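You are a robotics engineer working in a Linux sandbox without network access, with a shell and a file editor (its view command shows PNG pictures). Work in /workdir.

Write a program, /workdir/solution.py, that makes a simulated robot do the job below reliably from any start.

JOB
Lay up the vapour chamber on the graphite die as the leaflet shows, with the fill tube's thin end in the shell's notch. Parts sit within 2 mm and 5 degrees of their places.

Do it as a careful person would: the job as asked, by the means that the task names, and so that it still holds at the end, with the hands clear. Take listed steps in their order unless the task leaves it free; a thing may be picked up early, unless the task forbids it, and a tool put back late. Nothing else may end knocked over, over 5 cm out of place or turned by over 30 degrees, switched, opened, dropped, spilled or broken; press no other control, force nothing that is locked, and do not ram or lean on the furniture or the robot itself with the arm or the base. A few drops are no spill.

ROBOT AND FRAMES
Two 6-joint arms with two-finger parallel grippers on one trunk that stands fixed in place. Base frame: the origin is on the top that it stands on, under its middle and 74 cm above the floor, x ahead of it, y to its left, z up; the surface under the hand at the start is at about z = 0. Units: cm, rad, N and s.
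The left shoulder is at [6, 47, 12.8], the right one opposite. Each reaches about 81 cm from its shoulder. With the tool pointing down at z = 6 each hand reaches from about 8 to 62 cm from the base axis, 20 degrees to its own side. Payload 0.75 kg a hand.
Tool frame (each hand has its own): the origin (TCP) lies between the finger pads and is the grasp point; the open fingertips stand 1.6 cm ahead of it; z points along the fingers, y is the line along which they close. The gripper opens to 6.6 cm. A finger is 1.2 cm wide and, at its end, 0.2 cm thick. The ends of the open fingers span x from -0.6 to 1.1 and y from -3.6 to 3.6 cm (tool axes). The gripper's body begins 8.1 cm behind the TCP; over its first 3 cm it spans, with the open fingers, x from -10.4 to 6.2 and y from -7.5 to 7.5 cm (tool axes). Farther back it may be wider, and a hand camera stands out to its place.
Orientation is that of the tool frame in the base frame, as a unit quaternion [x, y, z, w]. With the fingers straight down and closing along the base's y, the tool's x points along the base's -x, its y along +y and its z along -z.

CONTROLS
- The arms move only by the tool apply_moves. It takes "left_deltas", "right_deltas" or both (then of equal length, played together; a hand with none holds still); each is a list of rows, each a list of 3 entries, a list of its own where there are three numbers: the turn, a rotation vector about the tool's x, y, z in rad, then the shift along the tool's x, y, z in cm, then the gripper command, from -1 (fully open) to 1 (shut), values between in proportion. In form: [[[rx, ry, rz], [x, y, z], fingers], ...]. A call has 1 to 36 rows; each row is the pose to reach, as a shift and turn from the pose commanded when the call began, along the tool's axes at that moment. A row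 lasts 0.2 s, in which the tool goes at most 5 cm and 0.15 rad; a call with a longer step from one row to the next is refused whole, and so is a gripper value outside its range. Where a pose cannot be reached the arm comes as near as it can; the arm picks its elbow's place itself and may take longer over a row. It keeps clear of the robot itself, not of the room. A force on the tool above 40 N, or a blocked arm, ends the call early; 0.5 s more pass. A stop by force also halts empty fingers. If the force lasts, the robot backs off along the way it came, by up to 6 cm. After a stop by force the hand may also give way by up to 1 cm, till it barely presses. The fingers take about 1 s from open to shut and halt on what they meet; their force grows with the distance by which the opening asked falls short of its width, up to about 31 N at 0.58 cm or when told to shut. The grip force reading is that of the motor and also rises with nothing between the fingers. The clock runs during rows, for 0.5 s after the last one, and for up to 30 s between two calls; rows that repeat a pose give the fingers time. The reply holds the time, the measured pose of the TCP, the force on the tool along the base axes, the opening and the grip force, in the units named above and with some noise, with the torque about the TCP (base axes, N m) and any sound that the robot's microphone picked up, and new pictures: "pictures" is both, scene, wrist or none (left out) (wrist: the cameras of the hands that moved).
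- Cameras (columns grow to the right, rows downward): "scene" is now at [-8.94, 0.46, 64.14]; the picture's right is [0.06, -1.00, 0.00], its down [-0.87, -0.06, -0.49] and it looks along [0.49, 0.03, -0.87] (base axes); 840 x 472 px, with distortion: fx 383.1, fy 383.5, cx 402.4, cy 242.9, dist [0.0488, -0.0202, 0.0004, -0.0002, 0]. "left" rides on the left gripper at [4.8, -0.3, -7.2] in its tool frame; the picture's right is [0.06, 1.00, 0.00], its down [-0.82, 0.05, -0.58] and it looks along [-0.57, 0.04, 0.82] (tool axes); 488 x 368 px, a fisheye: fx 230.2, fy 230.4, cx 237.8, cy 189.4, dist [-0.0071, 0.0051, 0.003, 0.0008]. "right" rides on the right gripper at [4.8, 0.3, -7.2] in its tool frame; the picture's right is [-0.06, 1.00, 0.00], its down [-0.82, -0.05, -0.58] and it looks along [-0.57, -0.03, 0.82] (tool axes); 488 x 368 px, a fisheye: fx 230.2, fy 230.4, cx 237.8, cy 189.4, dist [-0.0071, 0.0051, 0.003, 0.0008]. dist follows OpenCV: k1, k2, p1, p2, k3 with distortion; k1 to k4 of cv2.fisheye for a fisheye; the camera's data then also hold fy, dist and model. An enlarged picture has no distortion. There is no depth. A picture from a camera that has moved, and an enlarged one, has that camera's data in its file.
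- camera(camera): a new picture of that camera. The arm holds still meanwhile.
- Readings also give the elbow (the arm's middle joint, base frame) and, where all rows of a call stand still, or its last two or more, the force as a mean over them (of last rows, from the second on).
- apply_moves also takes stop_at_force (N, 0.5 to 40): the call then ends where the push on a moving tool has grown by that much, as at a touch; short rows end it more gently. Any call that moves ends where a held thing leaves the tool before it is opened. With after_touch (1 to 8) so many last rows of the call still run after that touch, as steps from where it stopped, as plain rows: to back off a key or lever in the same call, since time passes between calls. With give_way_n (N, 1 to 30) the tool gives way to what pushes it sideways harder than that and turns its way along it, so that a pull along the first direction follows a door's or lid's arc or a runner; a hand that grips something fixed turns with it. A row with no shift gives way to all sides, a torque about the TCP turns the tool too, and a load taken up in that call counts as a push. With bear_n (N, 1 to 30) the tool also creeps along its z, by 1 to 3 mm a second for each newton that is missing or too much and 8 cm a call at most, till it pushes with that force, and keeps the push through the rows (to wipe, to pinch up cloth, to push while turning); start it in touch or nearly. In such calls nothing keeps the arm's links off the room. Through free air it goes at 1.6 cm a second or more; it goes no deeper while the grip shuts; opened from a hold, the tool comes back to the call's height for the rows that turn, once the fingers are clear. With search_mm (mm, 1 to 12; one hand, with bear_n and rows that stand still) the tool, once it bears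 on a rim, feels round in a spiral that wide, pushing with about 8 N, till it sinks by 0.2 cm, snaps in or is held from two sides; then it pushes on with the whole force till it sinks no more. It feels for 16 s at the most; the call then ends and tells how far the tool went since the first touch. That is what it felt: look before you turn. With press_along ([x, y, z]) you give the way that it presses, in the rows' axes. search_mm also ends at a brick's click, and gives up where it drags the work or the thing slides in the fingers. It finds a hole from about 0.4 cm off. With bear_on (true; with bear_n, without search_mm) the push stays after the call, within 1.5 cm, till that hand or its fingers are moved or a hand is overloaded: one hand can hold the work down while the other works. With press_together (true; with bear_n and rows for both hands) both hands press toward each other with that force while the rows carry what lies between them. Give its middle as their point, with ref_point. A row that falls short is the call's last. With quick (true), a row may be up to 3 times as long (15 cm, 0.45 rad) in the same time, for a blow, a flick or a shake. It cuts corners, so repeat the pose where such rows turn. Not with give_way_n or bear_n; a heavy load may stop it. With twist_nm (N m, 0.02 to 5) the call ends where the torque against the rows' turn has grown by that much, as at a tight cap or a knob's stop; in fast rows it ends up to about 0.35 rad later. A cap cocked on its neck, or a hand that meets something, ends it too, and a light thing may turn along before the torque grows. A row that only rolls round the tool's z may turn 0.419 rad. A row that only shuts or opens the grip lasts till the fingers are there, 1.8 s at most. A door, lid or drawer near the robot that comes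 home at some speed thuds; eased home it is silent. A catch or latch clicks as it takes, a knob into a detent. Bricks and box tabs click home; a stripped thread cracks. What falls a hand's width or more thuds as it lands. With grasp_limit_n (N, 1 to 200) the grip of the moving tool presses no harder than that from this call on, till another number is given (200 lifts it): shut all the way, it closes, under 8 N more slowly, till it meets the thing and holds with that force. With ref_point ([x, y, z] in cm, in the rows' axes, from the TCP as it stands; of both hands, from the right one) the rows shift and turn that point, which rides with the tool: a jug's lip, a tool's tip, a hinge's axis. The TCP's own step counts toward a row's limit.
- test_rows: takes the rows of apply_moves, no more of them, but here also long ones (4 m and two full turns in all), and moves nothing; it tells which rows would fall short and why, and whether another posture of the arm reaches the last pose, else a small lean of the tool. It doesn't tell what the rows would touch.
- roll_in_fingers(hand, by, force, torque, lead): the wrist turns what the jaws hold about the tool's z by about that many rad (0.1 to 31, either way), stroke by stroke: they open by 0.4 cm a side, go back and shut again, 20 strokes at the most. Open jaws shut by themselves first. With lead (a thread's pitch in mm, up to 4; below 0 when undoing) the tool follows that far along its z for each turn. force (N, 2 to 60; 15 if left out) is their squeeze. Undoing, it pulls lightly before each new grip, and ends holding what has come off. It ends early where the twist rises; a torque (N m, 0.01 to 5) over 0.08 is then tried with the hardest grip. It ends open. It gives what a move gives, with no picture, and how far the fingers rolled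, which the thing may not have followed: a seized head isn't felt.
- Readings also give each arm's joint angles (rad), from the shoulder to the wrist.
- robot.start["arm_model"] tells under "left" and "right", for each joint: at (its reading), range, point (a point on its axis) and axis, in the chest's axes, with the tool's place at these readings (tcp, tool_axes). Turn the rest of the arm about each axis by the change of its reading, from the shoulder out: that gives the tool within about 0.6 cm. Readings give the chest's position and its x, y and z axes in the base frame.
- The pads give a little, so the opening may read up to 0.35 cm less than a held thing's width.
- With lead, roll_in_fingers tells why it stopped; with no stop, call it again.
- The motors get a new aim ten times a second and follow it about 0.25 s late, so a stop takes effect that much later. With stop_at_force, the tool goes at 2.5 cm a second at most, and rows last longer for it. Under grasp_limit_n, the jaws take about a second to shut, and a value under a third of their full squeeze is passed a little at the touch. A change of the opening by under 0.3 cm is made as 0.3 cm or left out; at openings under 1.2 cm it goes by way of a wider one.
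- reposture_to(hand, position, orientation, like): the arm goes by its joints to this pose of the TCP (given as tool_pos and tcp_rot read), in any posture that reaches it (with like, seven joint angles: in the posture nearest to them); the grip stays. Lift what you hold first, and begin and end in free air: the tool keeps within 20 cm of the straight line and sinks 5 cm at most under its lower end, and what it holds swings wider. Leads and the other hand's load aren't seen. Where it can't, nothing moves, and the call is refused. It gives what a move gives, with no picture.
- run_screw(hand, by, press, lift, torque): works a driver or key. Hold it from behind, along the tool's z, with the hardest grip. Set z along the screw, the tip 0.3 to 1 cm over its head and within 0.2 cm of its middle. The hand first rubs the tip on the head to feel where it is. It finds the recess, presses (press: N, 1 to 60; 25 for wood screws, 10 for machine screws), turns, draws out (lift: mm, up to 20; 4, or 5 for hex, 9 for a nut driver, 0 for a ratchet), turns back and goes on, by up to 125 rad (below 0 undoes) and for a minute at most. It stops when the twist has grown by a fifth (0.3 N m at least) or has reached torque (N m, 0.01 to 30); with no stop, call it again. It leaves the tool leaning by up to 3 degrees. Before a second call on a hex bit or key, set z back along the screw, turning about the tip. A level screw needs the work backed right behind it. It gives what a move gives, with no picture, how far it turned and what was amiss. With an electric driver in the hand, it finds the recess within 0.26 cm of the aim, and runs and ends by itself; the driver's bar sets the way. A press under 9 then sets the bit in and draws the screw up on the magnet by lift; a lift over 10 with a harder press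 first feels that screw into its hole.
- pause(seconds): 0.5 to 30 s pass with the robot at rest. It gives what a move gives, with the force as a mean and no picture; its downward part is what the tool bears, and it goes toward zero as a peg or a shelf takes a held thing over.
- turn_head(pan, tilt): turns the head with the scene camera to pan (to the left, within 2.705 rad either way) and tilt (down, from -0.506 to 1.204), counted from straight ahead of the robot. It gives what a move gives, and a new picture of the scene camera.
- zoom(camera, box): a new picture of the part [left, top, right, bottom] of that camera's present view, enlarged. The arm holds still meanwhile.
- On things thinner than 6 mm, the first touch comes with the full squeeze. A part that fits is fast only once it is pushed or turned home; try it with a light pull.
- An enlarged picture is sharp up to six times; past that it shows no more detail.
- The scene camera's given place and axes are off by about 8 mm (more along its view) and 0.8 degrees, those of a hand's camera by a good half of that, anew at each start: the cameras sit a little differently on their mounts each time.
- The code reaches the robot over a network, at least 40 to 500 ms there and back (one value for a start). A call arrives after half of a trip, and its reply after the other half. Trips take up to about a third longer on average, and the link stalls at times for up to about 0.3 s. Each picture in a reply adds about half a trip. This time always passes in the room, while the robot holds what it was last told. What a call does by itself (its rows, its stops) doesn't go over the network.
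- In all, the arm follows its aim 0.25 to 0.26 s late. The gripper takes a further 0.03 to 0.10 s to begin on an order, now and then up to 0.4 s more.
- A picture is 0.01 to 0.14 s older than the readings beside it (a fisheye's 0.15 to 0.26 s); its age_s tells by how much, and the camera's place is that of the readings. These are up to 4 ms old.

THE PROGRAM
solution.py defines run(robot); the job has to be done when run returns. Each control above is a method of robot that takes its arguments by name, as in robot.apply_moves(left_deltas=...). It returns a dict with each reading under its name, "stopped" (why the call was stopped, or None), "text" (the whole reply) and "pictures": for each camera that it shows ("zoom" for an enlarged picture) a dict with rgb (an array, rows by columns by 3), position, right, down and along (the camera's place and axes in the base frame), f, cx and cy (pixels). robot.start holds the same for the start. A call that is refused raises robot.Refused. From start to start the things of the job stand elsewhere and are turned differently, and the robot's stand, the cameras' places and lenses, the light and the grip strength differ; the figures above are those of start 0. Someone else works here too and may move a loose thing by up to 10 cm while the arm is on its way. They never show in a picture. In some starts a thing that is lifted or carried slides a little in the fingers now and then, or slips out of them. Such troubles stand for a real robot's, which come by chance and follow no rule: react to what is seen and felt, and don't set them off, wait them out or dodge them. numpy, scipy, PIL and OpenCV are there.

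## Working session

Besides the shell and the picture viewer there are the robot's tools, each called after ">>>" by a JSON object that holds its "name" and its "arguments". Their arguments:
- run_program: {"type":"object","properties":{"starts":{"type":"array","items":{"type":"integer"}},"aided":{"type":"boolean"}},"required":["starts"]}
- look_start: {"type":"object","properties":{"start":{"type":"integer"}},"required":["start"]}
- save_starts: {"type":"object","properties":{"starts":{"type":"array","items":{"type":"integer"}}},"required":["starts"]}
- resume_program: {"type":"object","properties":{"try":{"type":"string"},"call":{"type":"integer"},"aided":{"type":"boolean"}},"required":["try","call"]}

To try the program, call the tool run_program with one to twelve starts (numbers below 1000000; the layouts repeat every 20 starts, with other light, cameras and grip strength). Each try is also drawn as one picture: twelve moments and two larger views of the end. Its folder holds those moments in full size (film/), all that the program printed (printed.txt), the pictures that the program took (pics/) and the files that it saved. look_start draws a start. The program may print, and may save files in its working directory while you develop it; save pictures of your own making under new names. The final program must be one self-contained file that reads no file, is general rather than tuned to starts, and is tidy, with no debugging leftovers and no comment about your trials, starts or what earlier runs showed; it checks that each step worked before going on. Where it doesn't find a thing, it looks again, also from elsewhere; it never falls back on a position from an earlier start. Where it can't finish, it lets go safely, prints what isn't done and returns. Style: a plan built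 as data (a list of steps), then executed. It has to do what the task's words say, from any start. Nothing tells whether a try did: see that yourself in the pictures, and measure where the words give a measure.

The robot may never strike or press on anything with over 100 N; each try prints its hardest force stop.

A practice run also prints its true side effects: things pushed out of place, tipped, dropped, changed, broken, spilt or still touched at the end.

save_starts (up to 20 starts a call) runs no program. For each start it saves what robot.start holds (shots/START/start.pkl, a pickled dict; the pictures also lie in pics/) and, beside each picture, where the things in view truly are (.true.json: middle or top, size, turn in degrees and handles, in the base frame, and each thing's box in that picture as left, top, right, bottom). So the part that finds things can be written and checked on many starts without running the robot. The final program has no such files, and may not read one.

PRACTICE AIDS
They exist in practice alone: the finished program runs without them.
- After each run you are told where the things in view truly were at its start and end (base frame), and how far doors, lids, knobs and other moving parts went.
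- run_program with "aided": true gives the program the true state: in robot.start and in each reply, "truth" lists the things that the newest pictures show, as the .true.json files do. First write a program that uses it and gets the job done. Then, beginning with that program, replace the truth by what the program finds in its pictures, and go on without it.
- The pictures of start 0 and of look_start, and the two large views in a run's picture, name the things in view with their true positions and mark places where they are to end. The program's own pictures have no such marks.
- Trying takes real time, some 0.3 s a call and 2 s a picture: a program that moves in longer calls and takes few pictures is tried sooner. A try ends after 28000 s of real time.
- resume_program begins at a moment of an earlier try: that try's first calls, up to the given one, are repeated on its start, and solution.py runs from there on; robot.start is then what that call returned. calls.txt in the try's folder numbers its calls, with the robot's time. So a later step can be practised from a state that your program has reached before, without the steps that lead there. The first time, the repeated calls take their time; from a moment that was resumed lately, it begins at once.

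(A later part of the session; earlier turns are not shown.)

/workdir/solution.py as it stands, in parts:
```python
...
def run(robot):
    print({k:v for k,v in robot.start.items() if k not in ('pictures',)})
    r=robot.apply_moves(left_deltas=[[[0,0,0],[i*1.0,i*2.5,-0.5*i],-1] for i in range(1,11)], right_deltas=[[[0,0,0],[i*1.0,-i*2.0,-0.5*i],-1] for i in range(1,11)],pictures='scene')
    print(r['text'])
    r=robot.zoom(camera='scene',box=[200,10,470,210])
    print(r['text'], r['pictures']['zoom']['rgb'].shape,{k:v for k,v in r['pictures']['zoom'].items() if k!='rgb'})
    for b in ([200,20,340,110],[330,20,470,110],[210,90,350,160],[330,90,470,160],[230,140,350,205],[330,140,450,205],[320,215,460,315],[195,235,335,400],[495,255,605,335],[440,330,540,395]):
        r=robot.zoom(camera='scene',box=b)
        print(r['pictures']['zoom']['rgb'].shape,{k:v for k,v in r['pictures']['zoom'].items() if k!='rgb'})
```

View /workdir/runs/002_start0/pics/002_zoom.png

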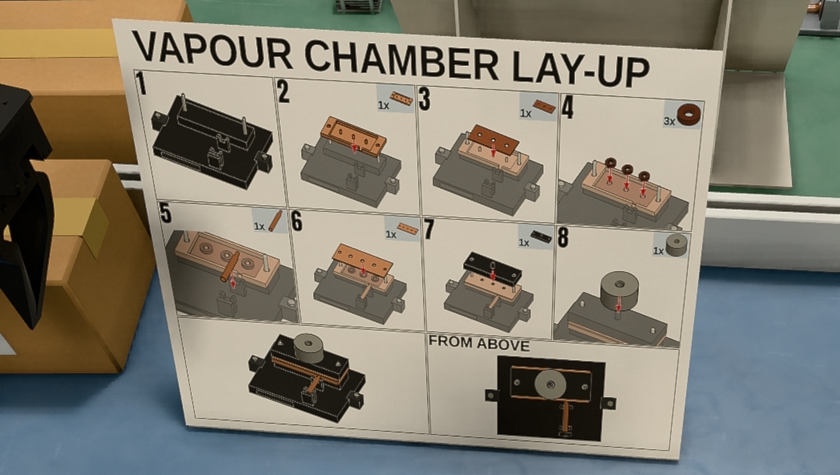

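View /workdir/runs/002_start0/pics/003_zoom.png

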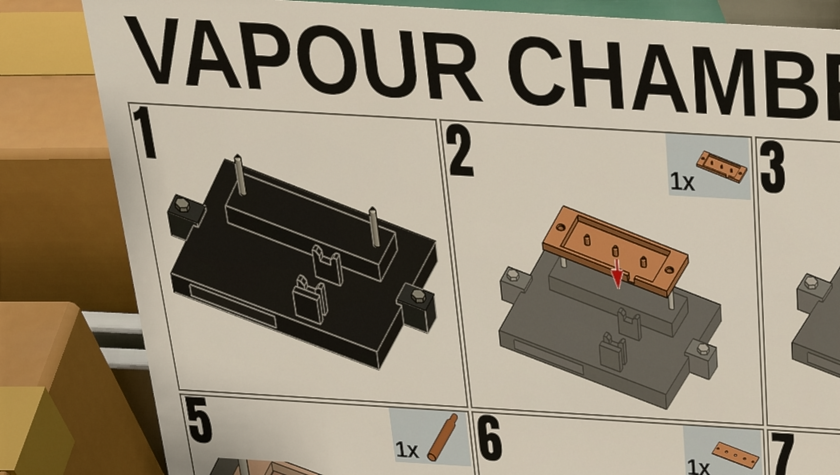

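View /workdir/runs/002_start0/pics/004_zoom.png

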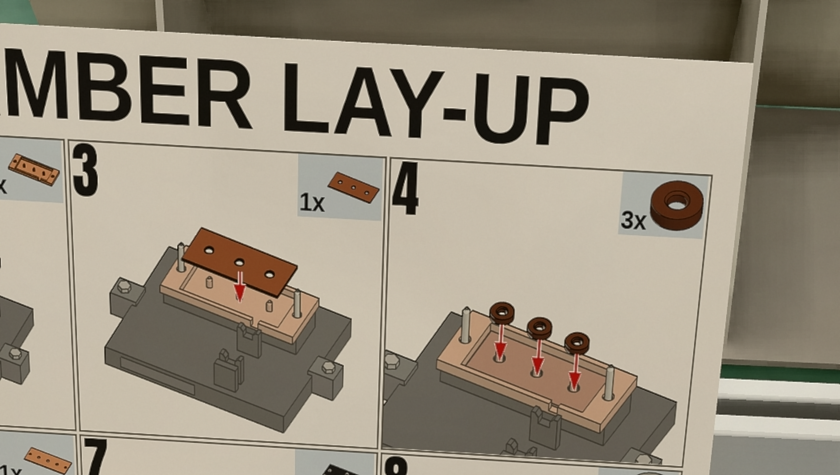

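View /workdir/runs/002_start0/pics/005_zoom.png

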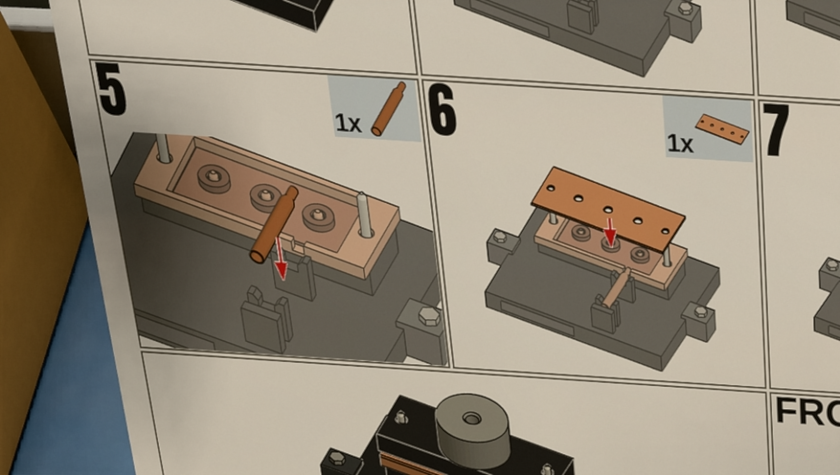

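View /workdir/runs/002_start0/pics/006_zoom.png

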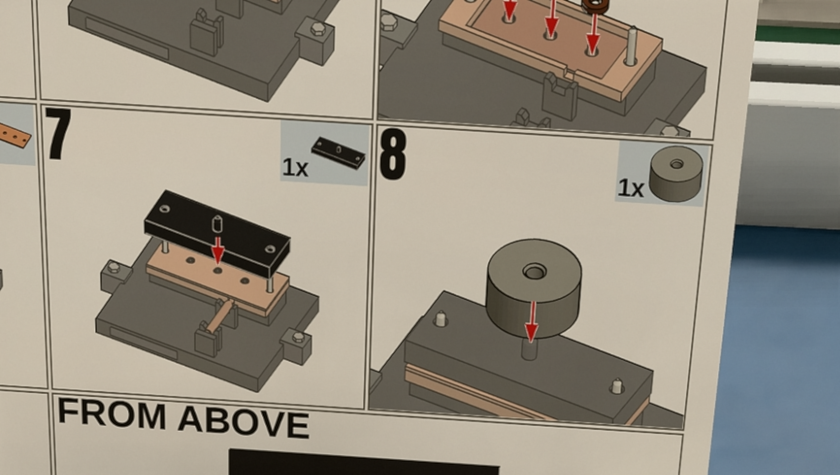

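View /workdir/runs/002_start0/pics/007_zoom.png

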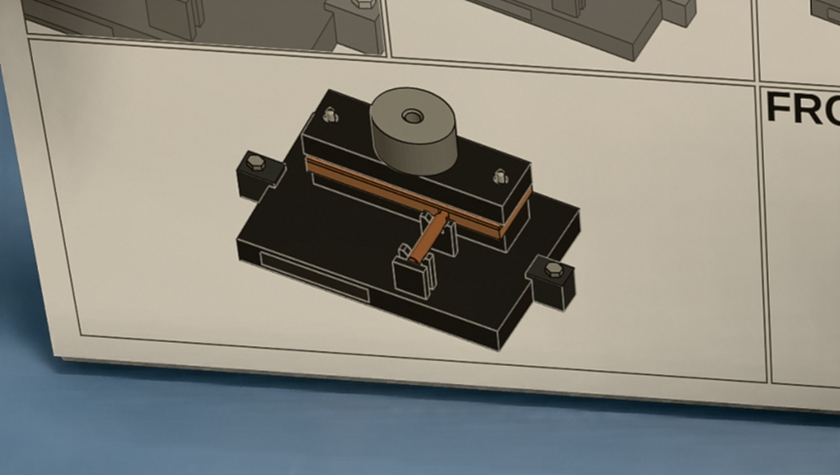

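View /workdir/runs/002_start0/pics/008_zoom.png

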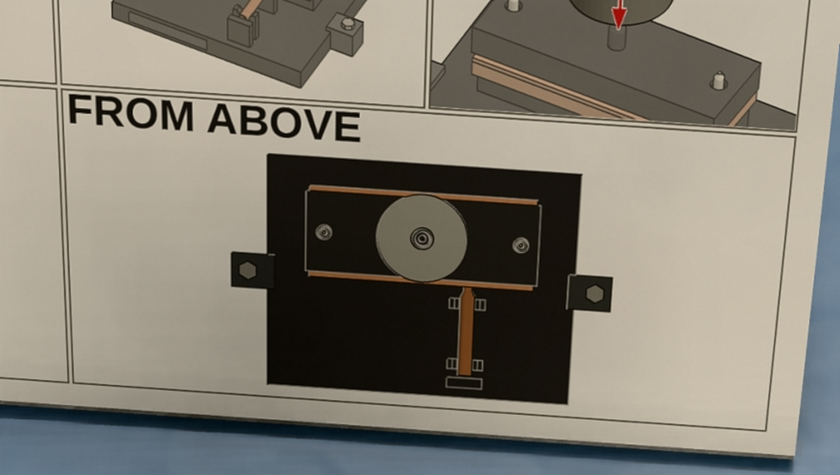

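View /workdir/runs/002_start0/pics/009_zoom.png

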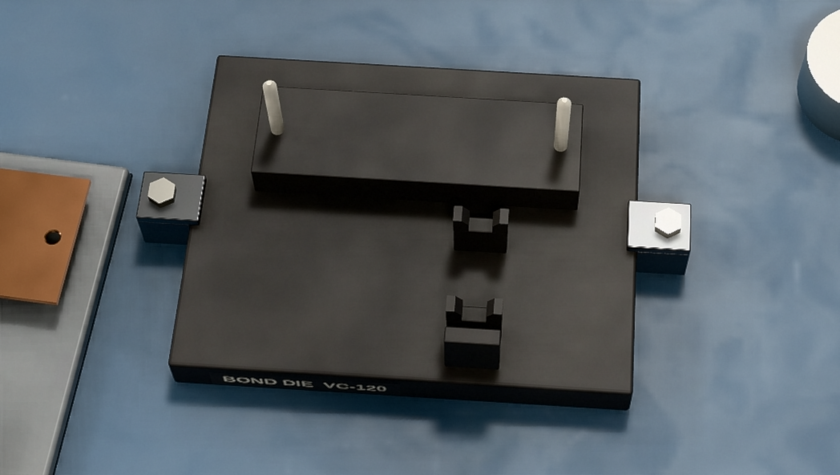

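View /workdir/runs/002_start0/pics/010_zoom.png

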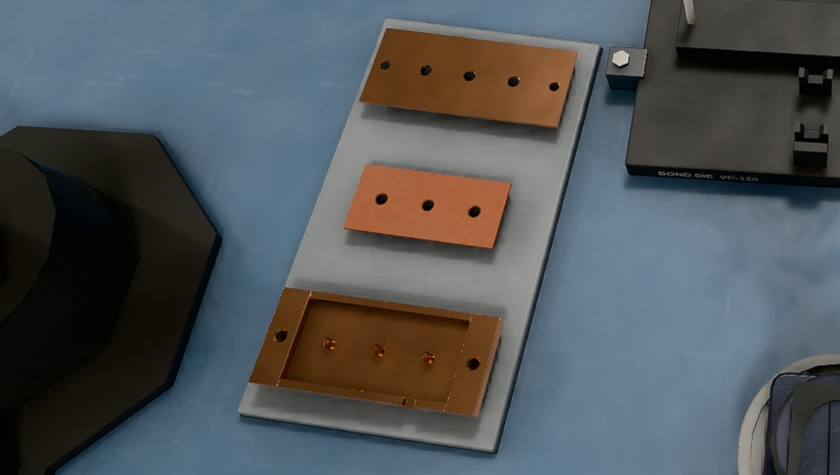

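View /workdir/runs/002_start0/pics/011_zoom.png

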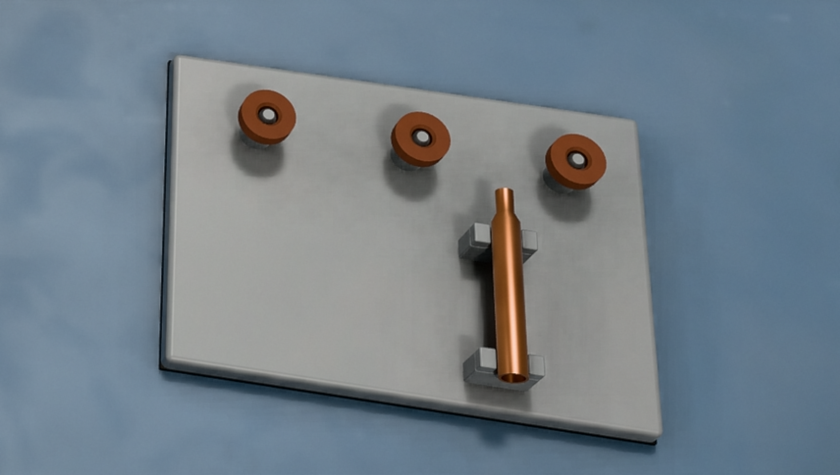

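View /workdir/runs/002_start0/pics/012_zoom.png

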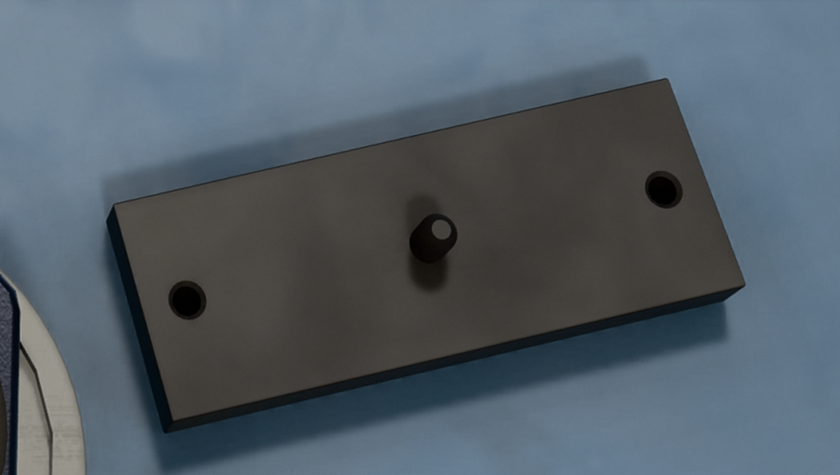

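View /workdir/runs/002_start0/film.png

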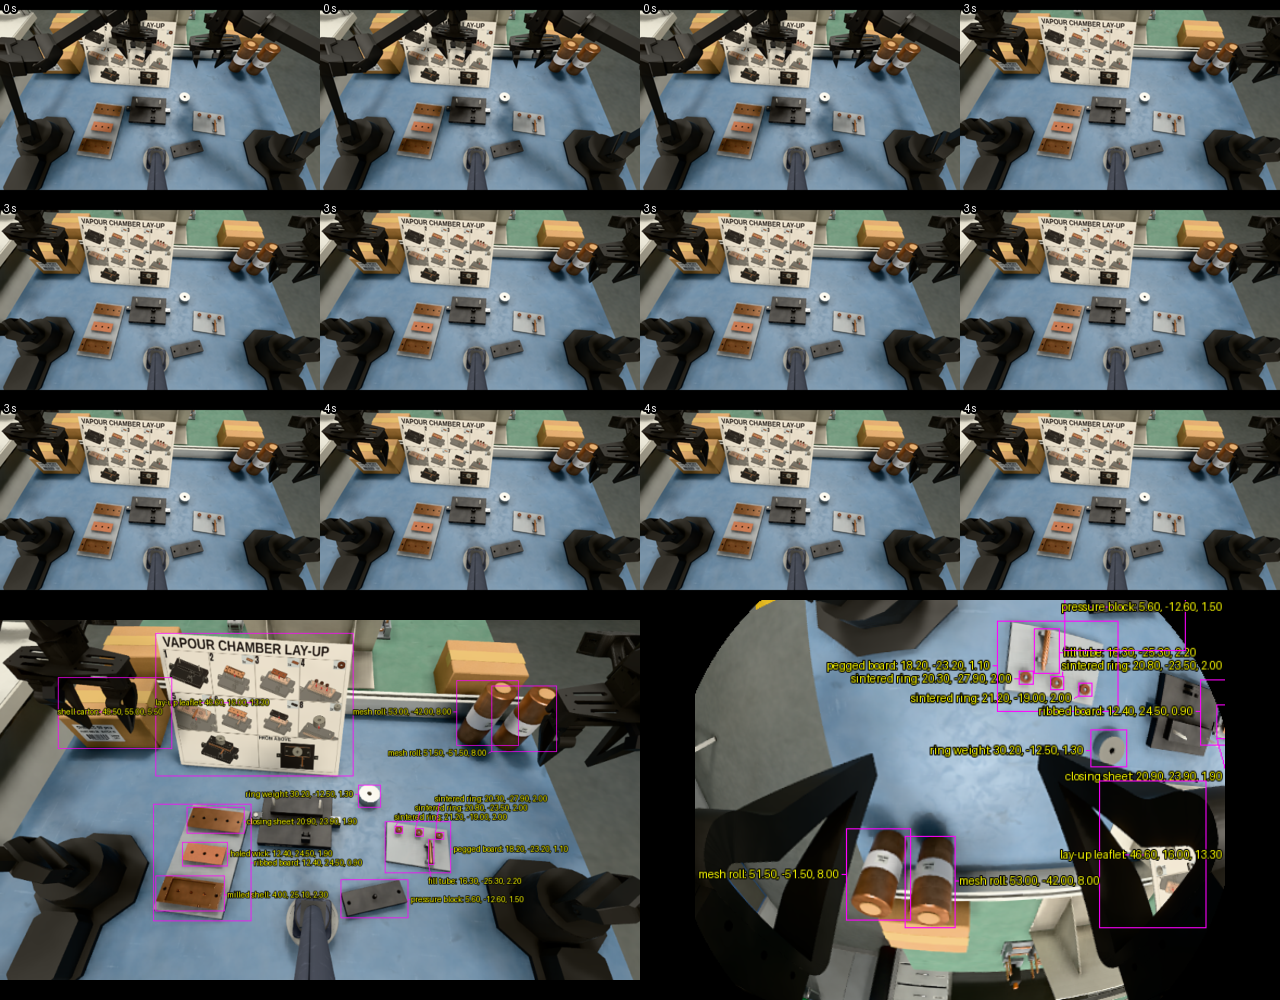

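```bash
cd /workdir; cat > /tmp/m.py <<'EOF'
import cv2, numpy as np, json, pickle
ims=[]
for s in range(20):
    d=pickle.load(open(f'shots/{s}/start.pkl','rb'))
    im=d['pictures']['scene']['rgb'][...,::-1].copy()
    cv2.putText(im,str(s),(160,460),0,1,(0,255,255),2)
    ims.append(im[130:,140:700])
    t=json.load(open(f'shots/{s}/pics/000_scene.true.json'))['things']
    p=d['pictures']['scene']
    print(s, im.shape, p['position'], p['along'], p['f'],d['left_tool_pos'],d['right_tool_pos'],d['chest position'], d['arm_model']['left']['point'][0])
    for x in t:
        if x['name'] in('mesh roll',):continue
        print('    ',x['name'],x['centre'],x['size'],x['yaw'])
for k in range(0,20,6):
    g=ims[k:k+6]
    while len(g)<6:g.append(np.zeros_like(ims[0]))
    cv2.imwrite(f'/tmp/m{k//6}.png',np.vstack([np.hstack(g[i:i+2]) for i in (0,2,4)]))
print(d.keys(), d['pictures']['left'].keys())
EOF
python3 /tmp/m.py
```

```text
0 (472, 840, 3) [-8.94  0.46 64.14] [ 0.4858  0.0316 -0.8735] 383.1 [34.01, 9.21, 23.5] [31.38, -16.14, 23.67] [0.0, -0.01, 12.8] [6.0, 47.0, -4.8]
     milled shell [4.0, 25.1, 2.3] [12.4, 5.2, 1.0] -94.0
     holed wick [12.4, 24.5, 1.9] [8.9, 4.0, 0.2] -94.0
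     sintered ring [21.2, -19.0, 2.0] [1.6, 1.6, 0.4] -95.0
     sintered ring [20.8, -23.5, 2.0] [1.6, 1.6, 0.4] -95.0
     sintered ring [20.3, -27.9, 2.0] [1.6, 1.6, 0.4] -95.0
     fill tube [16.3, -25.3, 2.2] [0.8, 5.7, 0.8] -95.0
     closing sheet [20.9, 23.9, 1.9] [12.4, 5.2, 0.2] -94.0
     pressure block [5.6, -12.6, 1.5] [12.8, 4.6, 3.0] 106.0
     ring weight [30.2, -12.5, 1.3] [5.0, 5.0, 2.6] -46.0
     lay-up leaflet [46.6, 16.0, 13.3] [42.0, 19.3, 26.5] -91.0
     pegged board [18.2, -23.2, 1.1] [14.0, 10.0, 2.2] -95.0
     ribbed board [12.4, 24.5, 0.9] [14.4, 25.0, 1.8] -94.0
1 (472, 840, 3) [-9.39 -1.22 63.82] [ 0.4391 -0.081  -0.8948] 304.3 [31.5, 16.13, 23.65] [32.79, -12.8, 23.63] [-0.0, -0.01, 12.8] [6.0, 47.0, -4.8]
     milled shell [18.5, 24.1, 2.3] [12.4, 5.2, 1.0] -63.0
     holed wick [26.1, 27.9, 1.9] [8.9, 4.0, 0.2] -63.0
     sintered ring [19.3, -4.6, 2.0] [1.6, 1.6, 0.4] -66.0
     sintered ring [21.1, -8.7, 2.0] [1.6, 1.6, 0.4] -66.0
     sintered ring [23.0, -12.8, 2.0] [1.6, 1.6, 0.4] -66.0
     fill tube [18.2, -12.6, 2.2] [0.8, 5.7, 0.8] -66.0
     closing sheet [33.7, 31.7, 1.9] [12.4, 5.2, 0.2] -63.0
     pressure block [35.2, -17.1, 1.5] [12.8, 4.6, 3.0] -56.0
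     ring weight [22.2, -32.1, 1.3] [5.0, 5.0, 2.6] 43.0
     ribbed board [26.1, 27.9, 0.9] [14.4, 25.0, 1.8] -63.0
     pegged board [18.8, -9.8, 1.1] [14.0, 10.0, 2.2] -66.0
     lay-up leaflet [56.5, 11.2, 13.3] [42.0, 19.3, 26.5] -92.0
2 (472, 840, 3) [-10.09  -0.87  63.24] [ 0.3586 -0.0524 -0.932 ] 311.7 [33.54, 10.83, 23.58] [30.19, -18.41, 29.73] [-0.01, 0.02, 12.79] [6.0, 47.0, -4.8]
     milled shell [8.9, 24.8, 2.3] [12.4, 5.2, 1.0] -85.0
     holed wick [17.4, 25.5, 1.9] [8.9, 4.0, 0.2] -85.0
     sintered ring [18.7, -18.4, 2.0] [1.6, 1.6, 0.4] -106.0
     sintered ring [17.4, -22.8, 2.0] [1.6, 1.6, 0.4] -106.0
     sintered ring [16.1, -27.1, 2.0] [1.6, 1.6, 0.4] -106.0
     fill tube [12.7, -23.8, 2.2] [0.8, 5.7, 0.8] -106.0
     closing sheet [25.8, 26.3, 1.9] [12.4, 5.2, 0.2] -85.0
     pressure block [30.3, -34.5, 1.5] [12.8, 4.6, 3.0] -90.0
     ring weight [38.8, -12.4, 1.3] [5.0, 5.0, 2.6] -90.0
     lay-up leaflet [53.2, 7.5, 13.3] [42.0, 19.3, 26.5] -89.0
     ribbed board [17.4, 25.5, 0.9] [14.4, 25.0, 1.8] -85.0
     pegged board [14.9, -22.0, 1.1] [14.0, 10.0, 2.2] -106.0
3 (472, 840, 3) [-9.11  2.07 64.26] [ 0.4804  0.1445 -0.8651] 382.8 [28.92, 30.36, 34.05] [28.77, -0.47, 23.47] [-0.01, 0.02, 12.79] [6.0, 47.0, -4.8]
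     milled shell [20.8, 31.0, 2.3] [12.4, 5.2, 1.0] -61.0
     holed wick [28.2, 35.1, 1.9] [8.9, 4.0, 0.2] -61.0
     sintered ring [12.8, -5.8, 2.0] [1.6, 1.6, 0.4] -89.0
     sintered ring [12.9, -10.3, 2.0] [1.6, 1.6, 0.4] -89.0
     sintered ring [13.0, -14.8, 2.0] [1.6, 1.6, 0.4] -89.0
     fill tube [8.7, -12.7, 2.2] [0.8, 5.7, 0.8] -89.0
     closing sheet [35.7, 39.2, 1.9] [12.4, 5.2, 0.2] -61.0
     pressure block [32.8, -20.1, 1.5] [12.8, 4.6, 3.0] -130.0
     ring weight [38.0, 2.1, 1.3] [5.0, 5.0, 2.6] 111.0
     lay-up leaflet [53.9, 10.0, 13.3] [42.0, 19.3, 26.5] -90.0
     pegged board [10.3, -10.4, 1.1] [14.0, 10.0, 2.2] -89.0
     ribbed board [28.2, 35.1, 0.9] [14.4, 25.0, 1.8] -61.0
4 (472, 840, 3) [-9.88  1.82 63.54] [ 0.3912  0.1163 -0.9129] 367.8 [33.21, 12.09, 23.59] [31.66, -15.57, 23.62] [0.0, -0.01, 12.81] [6.0, 47.0, -4.8]
     milled shell [26.8, 23.2, 2.3] [12.4, 5.2, 1.0] -84.0
     holed wick [35.2, 24.1, 1.9] [8.9, 4.0, 0.2] -84.0
     sintered ring [19.3, -5.6, 2.0] [1.6, 1.6, 0.4] -70.0
     sintered ring [20.8, -9.8, 2.0] [1.6, 1.6, 0.4] -70.0
     sintered ring [22.3, -14.0, 2.0] [1.6, 1.6, 0.4] -70.0
     fill tube [17.6, -13.4, 2.2] [0.8, 5.7, 0.8] -70.0
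     closing sheet [43.7, 24.9, 1.9] [12.4, 5.2, 0.2] -84.0
     pressure block [36.1, -21.0, 1.5] [12.8, 4.6, 3.0] -109.0
     ring weight [57.0, -28.4, 1.3] [5.0, 5.0, 2.6] -117.0
     ribbed board [35.2, 24.1, 0.9] [14.4, 25.0, 1.8] -84.0
     pegged board [18.4, -10.7, 1.1] [14.0, 10.0, 2.2] -70.0
     lay-up leaflet [61.2, 3.6, 13.3] [42.0, 19.3, 26.5] -88.0
5 (472, 840, 3) [-8.95 -0.51 64.14] [ 0.4845 -0.0351 -0.8741] 369.9 [34.04, 9.26, 23.57] [32.31, -14.17, 23.7] [-0.0, -0.01, 12.8] [6.0, 47.0, -4.8]
     milled shell [15.0, 25.1, 2.3] [12.4, 5.2, 1.0] -74.0
     holed wick [23.1, 27.4, 1.9] [8.9, 4.0, 0.2] -74.0
     sintered ring [25.0, -24.5, 2.0] [1.6, 1.6, 0.4] -108.0
     sintered ring [23.6, -28.8, 2.0] [1.6, 1.6, 0.4] -108.0
     sintered ring [22.2, -33.0, 2.0] [1.6, 1.6, 0.4] -108.0
     fill tube [18.9, -29.6, 2.2] [0.8, 5.7, 0.8] -108.0
     closing sheet [31.3, 29.7, 1.9] [12.4, 5.2, 0.2] -74.0
     pressure block [43.2, -35.0, 1.5] [12.8, 4.6, 3.0] -49.0
     ring weight [9.3, -4.4, 1.3] [5.0, 5.0, 2.6] 122.0
     lay-up leaflet [52.1, -2.3, 13.3] [42.0, 19.3, 26.5] -89.0
     pegged board [21.2, -27.9, 1.1] [14.0, 10.0, 2.2] -108.0
     ribbed board [23.1, 27.4, 0.9] [14.4, 25.0, 1.8] -74.0
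6 (472, 840, 3) [-9.55 -0.09 63.6 ] [ 0.4155 -0.0058 -0.9096] 324.2 [35.05, 22.73, 23.7] [32.52, -13.76, 27.02] [-0.0, 0.01, 12.79] [6.0, 47.0, -4.8]
     milled shell [15.0, 24.3, 2.3] [12.4, 5.2, 1.0] -60.0
     holed wick [22.4, 28.6, 1.9] [8.9, 4.0, 0.2] -60.0
     sintered ring [5.6, -16.9, 2.0] [1.6, 1.6, 0.4] -61.0
     sintered ring [7.8, -20.9, 2.0] [1.6, 1.6, 0.4] -61.0
     sintered ring [10.0, -24.8, 2.0] [1.6, 1.6, 0.4] -61.0
     fill tube [5.2, -25.0, 2.2] [0.8, 5.7, 0.8] -61.0
     closing sheet [29.7, 32.9, 1.9] [12.4, 5.2, 0.2] -60.0
     pressure block [28.9, -29.9, 1.5] [12.8, 4.6, 3.0] 169.0
     ring weight [32.3, -7.2, 1.3] [5.0, 5.0, 2.6] -24.0
     ribbed board [22.4, 28.6, 0.9] [14.4, 25.0, 1.8] -60.0
     lay-up leaflet [48.9, 0.0, 13.3] [42.0, 19.3, 26.5] -90.0
     shell carton [49.5, 50.0, 5.5] [20.0, 15.0, 11.0] -86.0
     pegged board [5.5, -22.1, 1.1] [14.0, 10.0, 2.2] -61.0
7 (472, 840, 3) [-10.33  -2.35  63.35] [ 0.3512 -0.1457 -0.9249] 378.2 [28.66, 2.59, 23.54] [32.52, -38.5, 26.61] [0.01, 0.01, 12.8] [6.0, 47.0, -4.8]
     milled shell [-0.1, 15.6, 2.3] [12.4, 5.2, 1.0] -96.0
     holed wick [8.3, 14.6, 1.9] [8.9, 4.0, 0.2] -96.0
     sintered ring [13.5, -24.2, 2.0] [1.6, 1.6, 0.4] -128.0
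     sintered ring [10.7, -27.7, 2.0] [1.6, 1.6, 0.4] -128.0
     sintered ring [7.9, -31.3, 2.0] [1.6, 1.6, 0.4] -128.0
     fill tube [5.9, -26.9, 2.2] [0.8, 5.7, 0.8] -128.0
     closing sheet [16.8, 13.7, 1.9] [12.4, 5.2, 0.2] -96.0
     pressure block [31.6, -32.9, 1.5] [12.8, 4.6, 3.0] 65.0
     ring weight [34.0, -6.9, 1.3] [5.0, 5.0, 2.6] -144.0
     lay-up leaflet [48.9, -5.0, 13.3] [42.0, 19.3, 26.5] -90.0
     ribbed board [8.3, 14.6, 0.9] [14.4, 25.0, 1.8] -96.0
     pegged board [8.6, -26.1, 1.1] [14.0, 10.0, 2.2] -128.0
8 (472, 840, 3) [-9.6   2.03 63.82] [ 0.425   0.1344 -0.8952] 325.0 [32.83, 12.92, 23.6] [32.9, -12.5, 23.59] [0.01, 0.02, 12.81] [6.0, 47.0, -4.8]
     milled shell [19.0, 27.3, 2.3] [12.4, 5.2, 1.0] -80.0
     holed wick [27.3, 28.7, 1.9] [8.9, 4.0, 0.2] -80.0
     sintered ring [15.3, -20.5, 2.0] [1.6, 1.6, 0.4] -72.0
     sintered ring [16.6, -24.8, 2.0] [1.6, 1.6, 0.4] -72.0
     sintered ring [18.0, -29.1, 2.0] [1.6, 1.6, 0.4] -72.0
     fill tube [13.3, -28.3, 2.2] [0.8, 5.7, 0.8] -72.0
     closing sheet [35.7, 30.2, 1.9] [12.4, 5.2, 0.2] -80.0
     pressure block [26.8, -26.9, 1.5] [12.8, 4.6, 3.0] 92.0
     ring weight [31.3, -13.2, 1.3] [5.0, 5.0, 2.6] 165.0
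     lay-up leaflet [53.4, -0.9, 13.3] [42.0, 19.3, 26.5] -88.0
     ribbed board [27.3, 28.7, 0.9] [14.4, 25.0, 1.8] -80.0
     pegged board [14.2, -25.6, 1.1] [14.0, 10.0, 2.2] -72.0
9 (472, 840, 3) [-8.92  0.77 64.18] [ 0.4889  0.0534 -0.8707] 324.2 [31.54, 27.56, 26.93] [28.68, -2.4, 26.28] [-0.0, -0.0, 12.8] [6.0, 47.0, -4.8]
     milled shell [21.0, 28.1, 2.3] [12.4, 5.2, 1.0] -62.0
     holed wick [28.5, 32.0, 1.9] [8.9, 4.0, 0.2] -62.0
     sintered ring [22.9, 1.3, 2.0] [1.6, 1.6, 0.4] -83.0
     sintered ring [23.5, -3.2, 2.0] [1.6, 1.6, 0.4] -83.0
     sintered ring [24.0, -7.7, 2.0] [1.6, 1.6, 0.4] -83.0
     fill tube [19.5, -6.0, 2.2] [0.8, 5.7, 0.8] -83.0
     closing sheet [36.1, 36.0, 1.9] [12.4, 5.2, 0.2] -62.0
     pressure block [35.2, -15.3, 1.5] [12.8, 4.6, 3.0] -51.0
     ring weight [26.1, -26.7, 1.3] [5.0, 5.0, 2.6] -99.0
     ribbed board [28.5, 32.0, 0.9] [14.4, 25.0, 1.8] -62.0
     pegged board [20.9, -3.5, 1.1] [14.0, 10.0, 2.2] -83.0
     lay-up leaflet [59.5, 13.3, 13.3] [42.0, 19.3, 26.5] -97.0
10 (472, 840, 3) [-10.04   0.36  63.24] [ 0.3617  0.0219 -0.932 ] 304.0 [32.59, 13.79, 27.02] [30.5, -17.81, 23.71] [0.02, -0.0, 12.79] [6.0, 47.0, -4.8]
     milled shell [20.2, 28.3, 2.3] [12.4, 5.2, 1.0] -94.0
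     holed wick [28.7, 27.7, 1.9] [8.9, 4.0, 0.2] -94.0
     sintered ring [20.5, -17.2, 2.0] [1.6, 1.6, 0.4] -104.0
     sintered ring [19.4, -21.5, 2.0] [1.6, 1.6, 0.4] -104.0
     sintered ring [18.4, -25.9, 2.0] [1.6, 1.6, 0.4] -104.0
     fill tube [14.8, -22.8, 2.2] [0.8, 5.7, 0.8] -104.0
     closing sheet [37.2, 27.2, 1.9] [12.4, 5.2, 0.2] -94.0
     pressure block [25.4, -41.5, 1.5] [12.8, 4.6, 3.0] 12.0
     ring weight [36.1, -25.4, 1.3] [5.0, 5.0, 2.6] -41.0
     pegged board [16.9, -20.9, 1.1] [14.0, 10.0, 2.2] -104.0
     lay-up leaflet [52.2, -3.1, 13.3] [42.0, 19.3, 26.5] -90.0
     ribbed board [28.7, 27.7, 0.9] [14.4, 25.0, 1.8] -94.0
11 (472, 840, 3) [-10.02  -0.08  63.25] [ 0.3629 -0.0043 -0.9318] 315.6 [33.76, 10.21, 23.56] [30.83, -17.1, 23.64] [-0.03, 0.01, 12.8] [6.0, 47.0, -4.8]
     milled shell [6.4, 27.0, 2.3] [12.4, 5.2, 1.0] -94.0
     holed wick [14.9, 26.4, 1.9] [8.9, 4.0, 0.2] -94.0
     sintered ring [16.3, -17.4, 2.0] [1.6, 1.6, 0.4] -96.0
     sintered ring [15.8, -21.9, 2.0] [1.6, 1.6, 0.4] -96.0
     sintered ring [15.3, -26.4, 2.0] [1.6, 1.6, 0.4] -96.0
     fill tube [11.4, -23.7, 2.2] [0.8, 5.7, 0.8] -96.0
     closing sheet [23.3, 25.7, 1.9] [12.4, 5.2, 0.2] -94.0
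     pressure block [1.3, -16.8, 1.5] [12.8, 4.6, 3.0] 67.0
     ring weight [25.2, -16.4, 1.3] [5.0, 5.0, 2.6] 89.0
     lay-up leaflet [40.7, -1.1, 13.3] [42.0, 19.3, 26.5] -94.0
     pegged board [13.2, -21.6, 1.1] [14.0, 10.0, 2.2] -96.0
     ribbed board [14.9, 26.4, 0.9] [14.4, 25.0, 1.8] -94.0
     shell carton [44.5, 50.0, 5.5] [20.0, 15.0, 11.0] -86.0
12 (472, 840, 3) [-9.56 -0.38 63.6 ] [ 0.4153 -0.0246 -0.9093] 319.3 [30.79, 17.4, 23.73] [31.27, -16.34, 27.43] [0.0, -0.0, 12.79] [6.0, 47.0, -4.8]
     milled shell [9.8, 21.0, 2.3] [12.4, 5.2, 1.0] -70.0
     holed wick [17.8, 23.9, 1.9] [8.9, 4.0, 0.2] -70.0
     sintered ring [9.6, -19.5, 2.0] [1.6, 1.6, 0.4] -53.0
     sintered ring [12.4, -23.1, 2.0] [1.6, 1.6, 0.4] -53.0
     sintered ring [15.1, -26.6, 2.0] [1.6, 1.6, 0.4] -53.0
     fill tube [10.4, -27.5, 2.2] [0.8, 5.7, 0.8] -53.0
     closing sheet [25.8, 26.8, 1.9] [12.4, 5.2, 0.2] -70.0
     pressure block [27.5, -28.6, 1.5] [12.8, 4.6, 3.0] -113.0
     ring weight [9.6, 5.2, 1.3] [5.0, 5.0, 2.6] -166.0
     lay-up leaflet [47.3, -13.1, 13.3] [42.0, 19.3, 26.5] -87.0
     ribbed board [17.8, 23.9, 0.9] [14.4, 25.0, 1.8] -70.0
     pegged board [10.3, -24.6, 1.1] [14.0, 10.0, 2.2] -53.0
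     shell carton [49.5, 45.0, 5.5] [20.0, 15.0, 11.0] -86.0
13 (472, 840, 3) [-9.31  0.59 63.82] [ 0.4437  0.0393 -0.8953] 376.1 [30.74, 17.51, 23.75] [33.51, -10.98, 26.3] [0.01, 0.01, 12.8] [6.0, 47.0, -4.8]
     milled shell [16.9, 26.3, 2.3] [12.4, 5.2, 1.0] -106.0
     holed wick [25.0, 24.0, 1.9] [8.9, 4.0, 0.2] -106.0
     sintered ring [15.6, -11.2, 2.0] [1.6, 1.6, 0.4] -107.0
     sintered ring [14.3, -15.5, 2.0] [1.6, 1.6, 0.4] -107.0
     sintered ring [13.0, -19.8, 2.0] [1.6, 1.6, 0.4] -107.0
     fill tube [9.6, -16.5, 2.2] [0.8, 5.7, 0.8] -107.0
     closing sheet [33.2, 21.6, 1.9] [12.4, 5.2, 0.2] -106.0
     pressure block [32.3, -22.5, 1.5] [12.8, 4.6, 3.0] 83.0
     ring weight [37.6, -7.4, 1.3] [5.0, 5.0, 2.6] -37.0
     ribbed board [25.0, 24.0, 0.9] [14.4, 25.0, 1.8] -106.0
     lay-up leaflet [54.2, 0.0, 13.3] [42.0, 19.3, 26.5] -90.0
     pegged board [11.8, -14.8, 1.1] [14.0, 10.0, 2.2] -107.0
     shell carton [54.5, 50.0, 5.5] [20.0, 15.0, 11.0] -86.0
14 (472, 840, 3) [-9.36  0.55 63.77] [ 0.4385  0.0365 -0.898 ] 398.6 [34.34, 23.83, 23.72] [34.2, -8.4, 23.56] [-0.01, -0.0, 12.82] [6.0, 47.0, -4.8]
     milled shell [7.0, 28.2, 2.3] [12.4, 5.2, 1.0] -119.0
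     holed wick [14.5, 24.2, 1.9] [8.9, 4.0, 0.2] -119.0
     sintered ring [16.8, -15.9, 2.0] [1.6, 1.6, 0.4] -58.0
     sintered ring [19.2, -19.7, 2.0] [1.6, 1.6, 0.4] -58.0
     sintered ring [21.6, -23.5, 2.0] [1.6, 1.6, 0.4] -58.0
     fill tube [16.8, -23.9, 2.2] [0.8, 5.7, 0.8] -58.0
     closing sheet [21.9, 20.1, 1.9] [12.4, 5.2, 0.2] -119.0
     pressure block [20.7, -34.7, 1.5] [12.8, 4.6, 3.0] 170.0
     ring weight [37.1, 7.8, 1.3] [5.0, 5.0, 2.6] 106.0
     lay-up leaflet [53.2, -3.1, 13.3] [42.0, 19.3, 26.5] -92.0
     ribbed board [14.5, 24.2, 0.9] [14.4, 25.0, 1.8] -119.0
     pegged board [17.0, -21.0, 1.1] [14.0, 10.0, 2.2] -58.0
     shell carton [54.5, 50.0, 5.5] [20.0, 15.0, 11.0] -86.0
15 (472, 840, 3) [-8.76  1.95 64.56] [ 0.5172  0.1392 -0.8445] 320.7 [34.85, 5.52, 23.47] [30.73, -17.45, 23.71] [-0.0, 0.01, 12.8] [6.0, 47.0, -4.8]
     milled shell [10.9, 16.4, 2.3] [12.4, 5.2, 1.0] -58.0
     holed wick [18.1, 20.9, 1.9] [8.9, 4.0, 0.2] -58.0
     sintered ring [22.7, -16.7, 2.0] [1.6, 1.6, 0.4] -118.0
     sintered ring [20.5, -20.6, 2.0] [1.6, 1.6, 0.4] -118.0
     sintered ring [18.4, -24.6, 2.0] [1.6, 1.6, 0.4] -118.0
     fill tube [15.7, -20.6, 2.2] [0.8, 5.7, 0.8] -118.0
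     closing sheet [25.4, 25.4, 1.9] [12.4, 5.2, 0.2] -58.0
     pressure block [31.9, -18.9, 1.5] [12.8, 4.6, 3.0] -98.0
     ring weight [42.1, -28.4, 1.3] [5.0, 5.0, 2.6] -15.0
     lay-up leaflet [51.3, -0.9, 13.3] [42.0, 19.3, 26.5] -92.0
     pegged board [18.2, -19.4, 1.1] [14.0, 10.0, 2.2] -118.0
     ribbed board [18.1, 20.9, 0.9] [14.4, 25.0, 1.8] -58.0
16 (472, 840, 3) [-8.32 -2.37 65.17] [ 0.5742 -0.1767 -0.7994] 339.0 [32.21, 14.51, 23.66] [31.94, -14.97, 26.65] [0.0, -0.01, 12.78] [6.0, 47.0, -4.8]
     milled shell [18.9, 18.3, 2.3] [12.4, 5.2, 1.0] -85.0
     holed wick [27.4, 19.0, 1.9] [8.9, 4.0, 0.2] -85.0
     sintered ring [48.1, -16.1, 2.0] [1.6, 1.6, 0.4] -110.0
     sintered ring [46.5, -20.4, 2.0] [1.6, 1.6, 0.4] -110.0
     sintered ring [44.9, -24.6, 2.0] [1.6, 1.6, 0.4] -110.0
     fill tube [41.7, -21.0, 2.2] [0.8, 5.7, 0.8] -110.0
     closing sheet [35.9, 19.6, 1.9] [12.4, 5.2, 0.2] -85.0
     pressure block [26.8, -40.9, 1.5] [12.8, 4.6, 3.0] 173.0
     ring weight [47.0, 14.0, 1.3] [5.0, 5.0, 2.6] 130.0
     ribbed board [27.4, 19.0, 0.9] [14.4, 25.0, 1.8] -85.0
     pegged board [44.1, -19.5, 1.1] [14.0, 10.0, 2.2] -110.0
     lay-up leaflet [63.7, -1.6, 13.3] [42.0, 19.3, 26.5] -92.0
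17 (472, 840, 3) [-9.52 -1.85 63.84] [ 0.4313 -0.123  -0.8938] 358.0 [28.68, 2.63, 23.49] [31.11, -28.01, 32.82] [-0.0, -0.02, 12.79] [6.0, 47.0, -4.8]
     milled shell [17.6, 23.6, 2.3] [12.4, 5.2, 1.0] -118.0
     holed wick [25.1, 19.6, 1.9] [8.9, 4.0, 0.2] -118.0
     sintered ring [16.6, -20.6, 2.0] [1.6, 1.6, 0.4] -70.0
     sintered ring [18.2, -24.8, 2.0] [1.6, 1.6, 0.4] -70.0
     sintered ring [19.7, -29.1, 2.0] [1.6, 1.6, 0.4] -70.0
     fill tube [15.0, -28.5, 2.2] [0.8, 5.7, 0.8] -70.0
     closing sheet [32.6, 15.6, 1.9] [12.4, 5.2, 0.2] -118.0
     pressure block [27.5, -45.9, 1.5] [12.8, 4.6, 3.0] 170.0
     ring weight [34.7, -32.0, 1.3] [5.0, 5.0, 2.6] -58.0
     ribbed board [25.1, 19.6, 0.9] [14.4, 25.0, 1.8] -118.0
     lay-up leaflet [54.2, -5.1, 13.3] [42.0, 19.3, 26.5] -88.0
     pegged board [15.7, -25.8, 1.1] [14.0, 10.0, 2.2] -70.0
18 (472, 840, 3) [-9.43 -0.53 63.72] [ 0.4306 -0.0347 -0.9019] 307.5 [31.33, 16.34, 23.67] [32.6, -13.35, 23.65] [-0.03, 0.02, 12.8] [6.0, 47.0, -4.8]
     milled shell [4.9, 19.2, 2.3] [12.4, 5.2, 1.0] -82.0
     holed wick [13.3, 20.4, 1.9] [8.9, 4.0, 0.2] -82.0
     sintered ring [17.5, -19.7, 2.0] [1.6, 1.6, 0.4] -124.0
     sintered ring [14.9, -23.4, 2.0] [1.6, 1.6, 0.4] -124.0
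     sintered ring [12.4, -27.1, 2.0] [1.6, 1.6, 0.4] -124.0
     fill tube [10.1, -22.9, 2.2] [0.8, 5.7, 0.8] -124.0
     closing sheet [21.7, 21.6, 1.9] [12.4, 5.2, 0.2] -82.0
     pressure block [41.3, -38.7, 1.5] [12.8, 4.6, 3.0] -91.0
     ring weight [33.7, 8.5, 1.3] [5.0, 5.0, 2.6] 112.0
     lay-up leaflet [48.8, -7.1, 13.3] [42.0, 19.3, 26.5] -90.0
     ribbed board [13.3, 20.4, 0.9] [14.4, 25.0, 1.8] -82.0
     pegged board [12.8, -21.9, 1.1] [14.0, 10.0, 2.2] -124.0
     shell carton [49.5, 45.0, 5.5] [20.0, 15.0, 11.0] -86.0
19 (472, 840, 3) [-9.83  1.13 63.46] [ 0.3891  0.0712 -0.9184] 364.1 [33.17, 11.94, 23.54] [31.56, -15.69, 23.67] [-0.01, 0.0, 12.79] [6.0, 47.0, -4.8]
     milled shell [23.7, 24.3, 2.3] [12.4, 5.2, 1.0] -105.0
     holed wick [31.9, 22.1, 1.9] [8.9, 4.0, 0.2] -105.0
     sintered ring [18.6, -19.6, 2.0] [1.6, 1.6, 0.4] -66.0
     sintered ring [20.5, -23.7, 2.0] [1.6, 1.6, 0.4] -66.0
     sintered ring [22.4, -27.8, 2.0] [1.6, 1.6, 0.4] -66.0
     fill tube [17.6, -27.5, 2.2] [0.8, 5.7, 0.8] -66.0
     closing sheet [40.1, 20.0, 1.9] [12.4, 5.2, 0.2] -105.0
     pressure block [33.1, -30.1, 1.5] [12.8, 4.6, 3.0] 94.0
     ring weight [42.7, 2.8, 1.3] [5.0, 5.0, 2.6] -69.0
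     ribbed board [31.9, 22.1, 0.9] [14.4, 25.0, 1.8] -105.0
     pegged board [18.1, -24.7, 1.1] [14.0, 10.0, 2.2] -66.0
     lay-up leaflet [58.9, -5.0, 13.3] [42.0, 19.3, 26.5] -90.0
dict_keys(['stopped', 'text', 'clock', 'left_tool_pos', 'left_tcp_rot', 'left_wrist_force', 'left_wrist_torque', 'left_gripper_width', 'left_gripper_force', 'left_joint angles', 'left_elbow', 'right_tool_pos', 'right_tcp_rot', 'right_wrist_force', 'right_wrist_torque', 'right_gripper_width', 'right_gripper_force', 'right_joint angles', 'right_elbow', 'chest position', 'chest axes', 'head pan, tilt', 'pictures', 'arm_model']) dict_keys(['position', 'right', 'down', 'along', 'f', 'cx', 'cy', 'fy', 'dist', 'model', 'age_s', 'rgb'])
```

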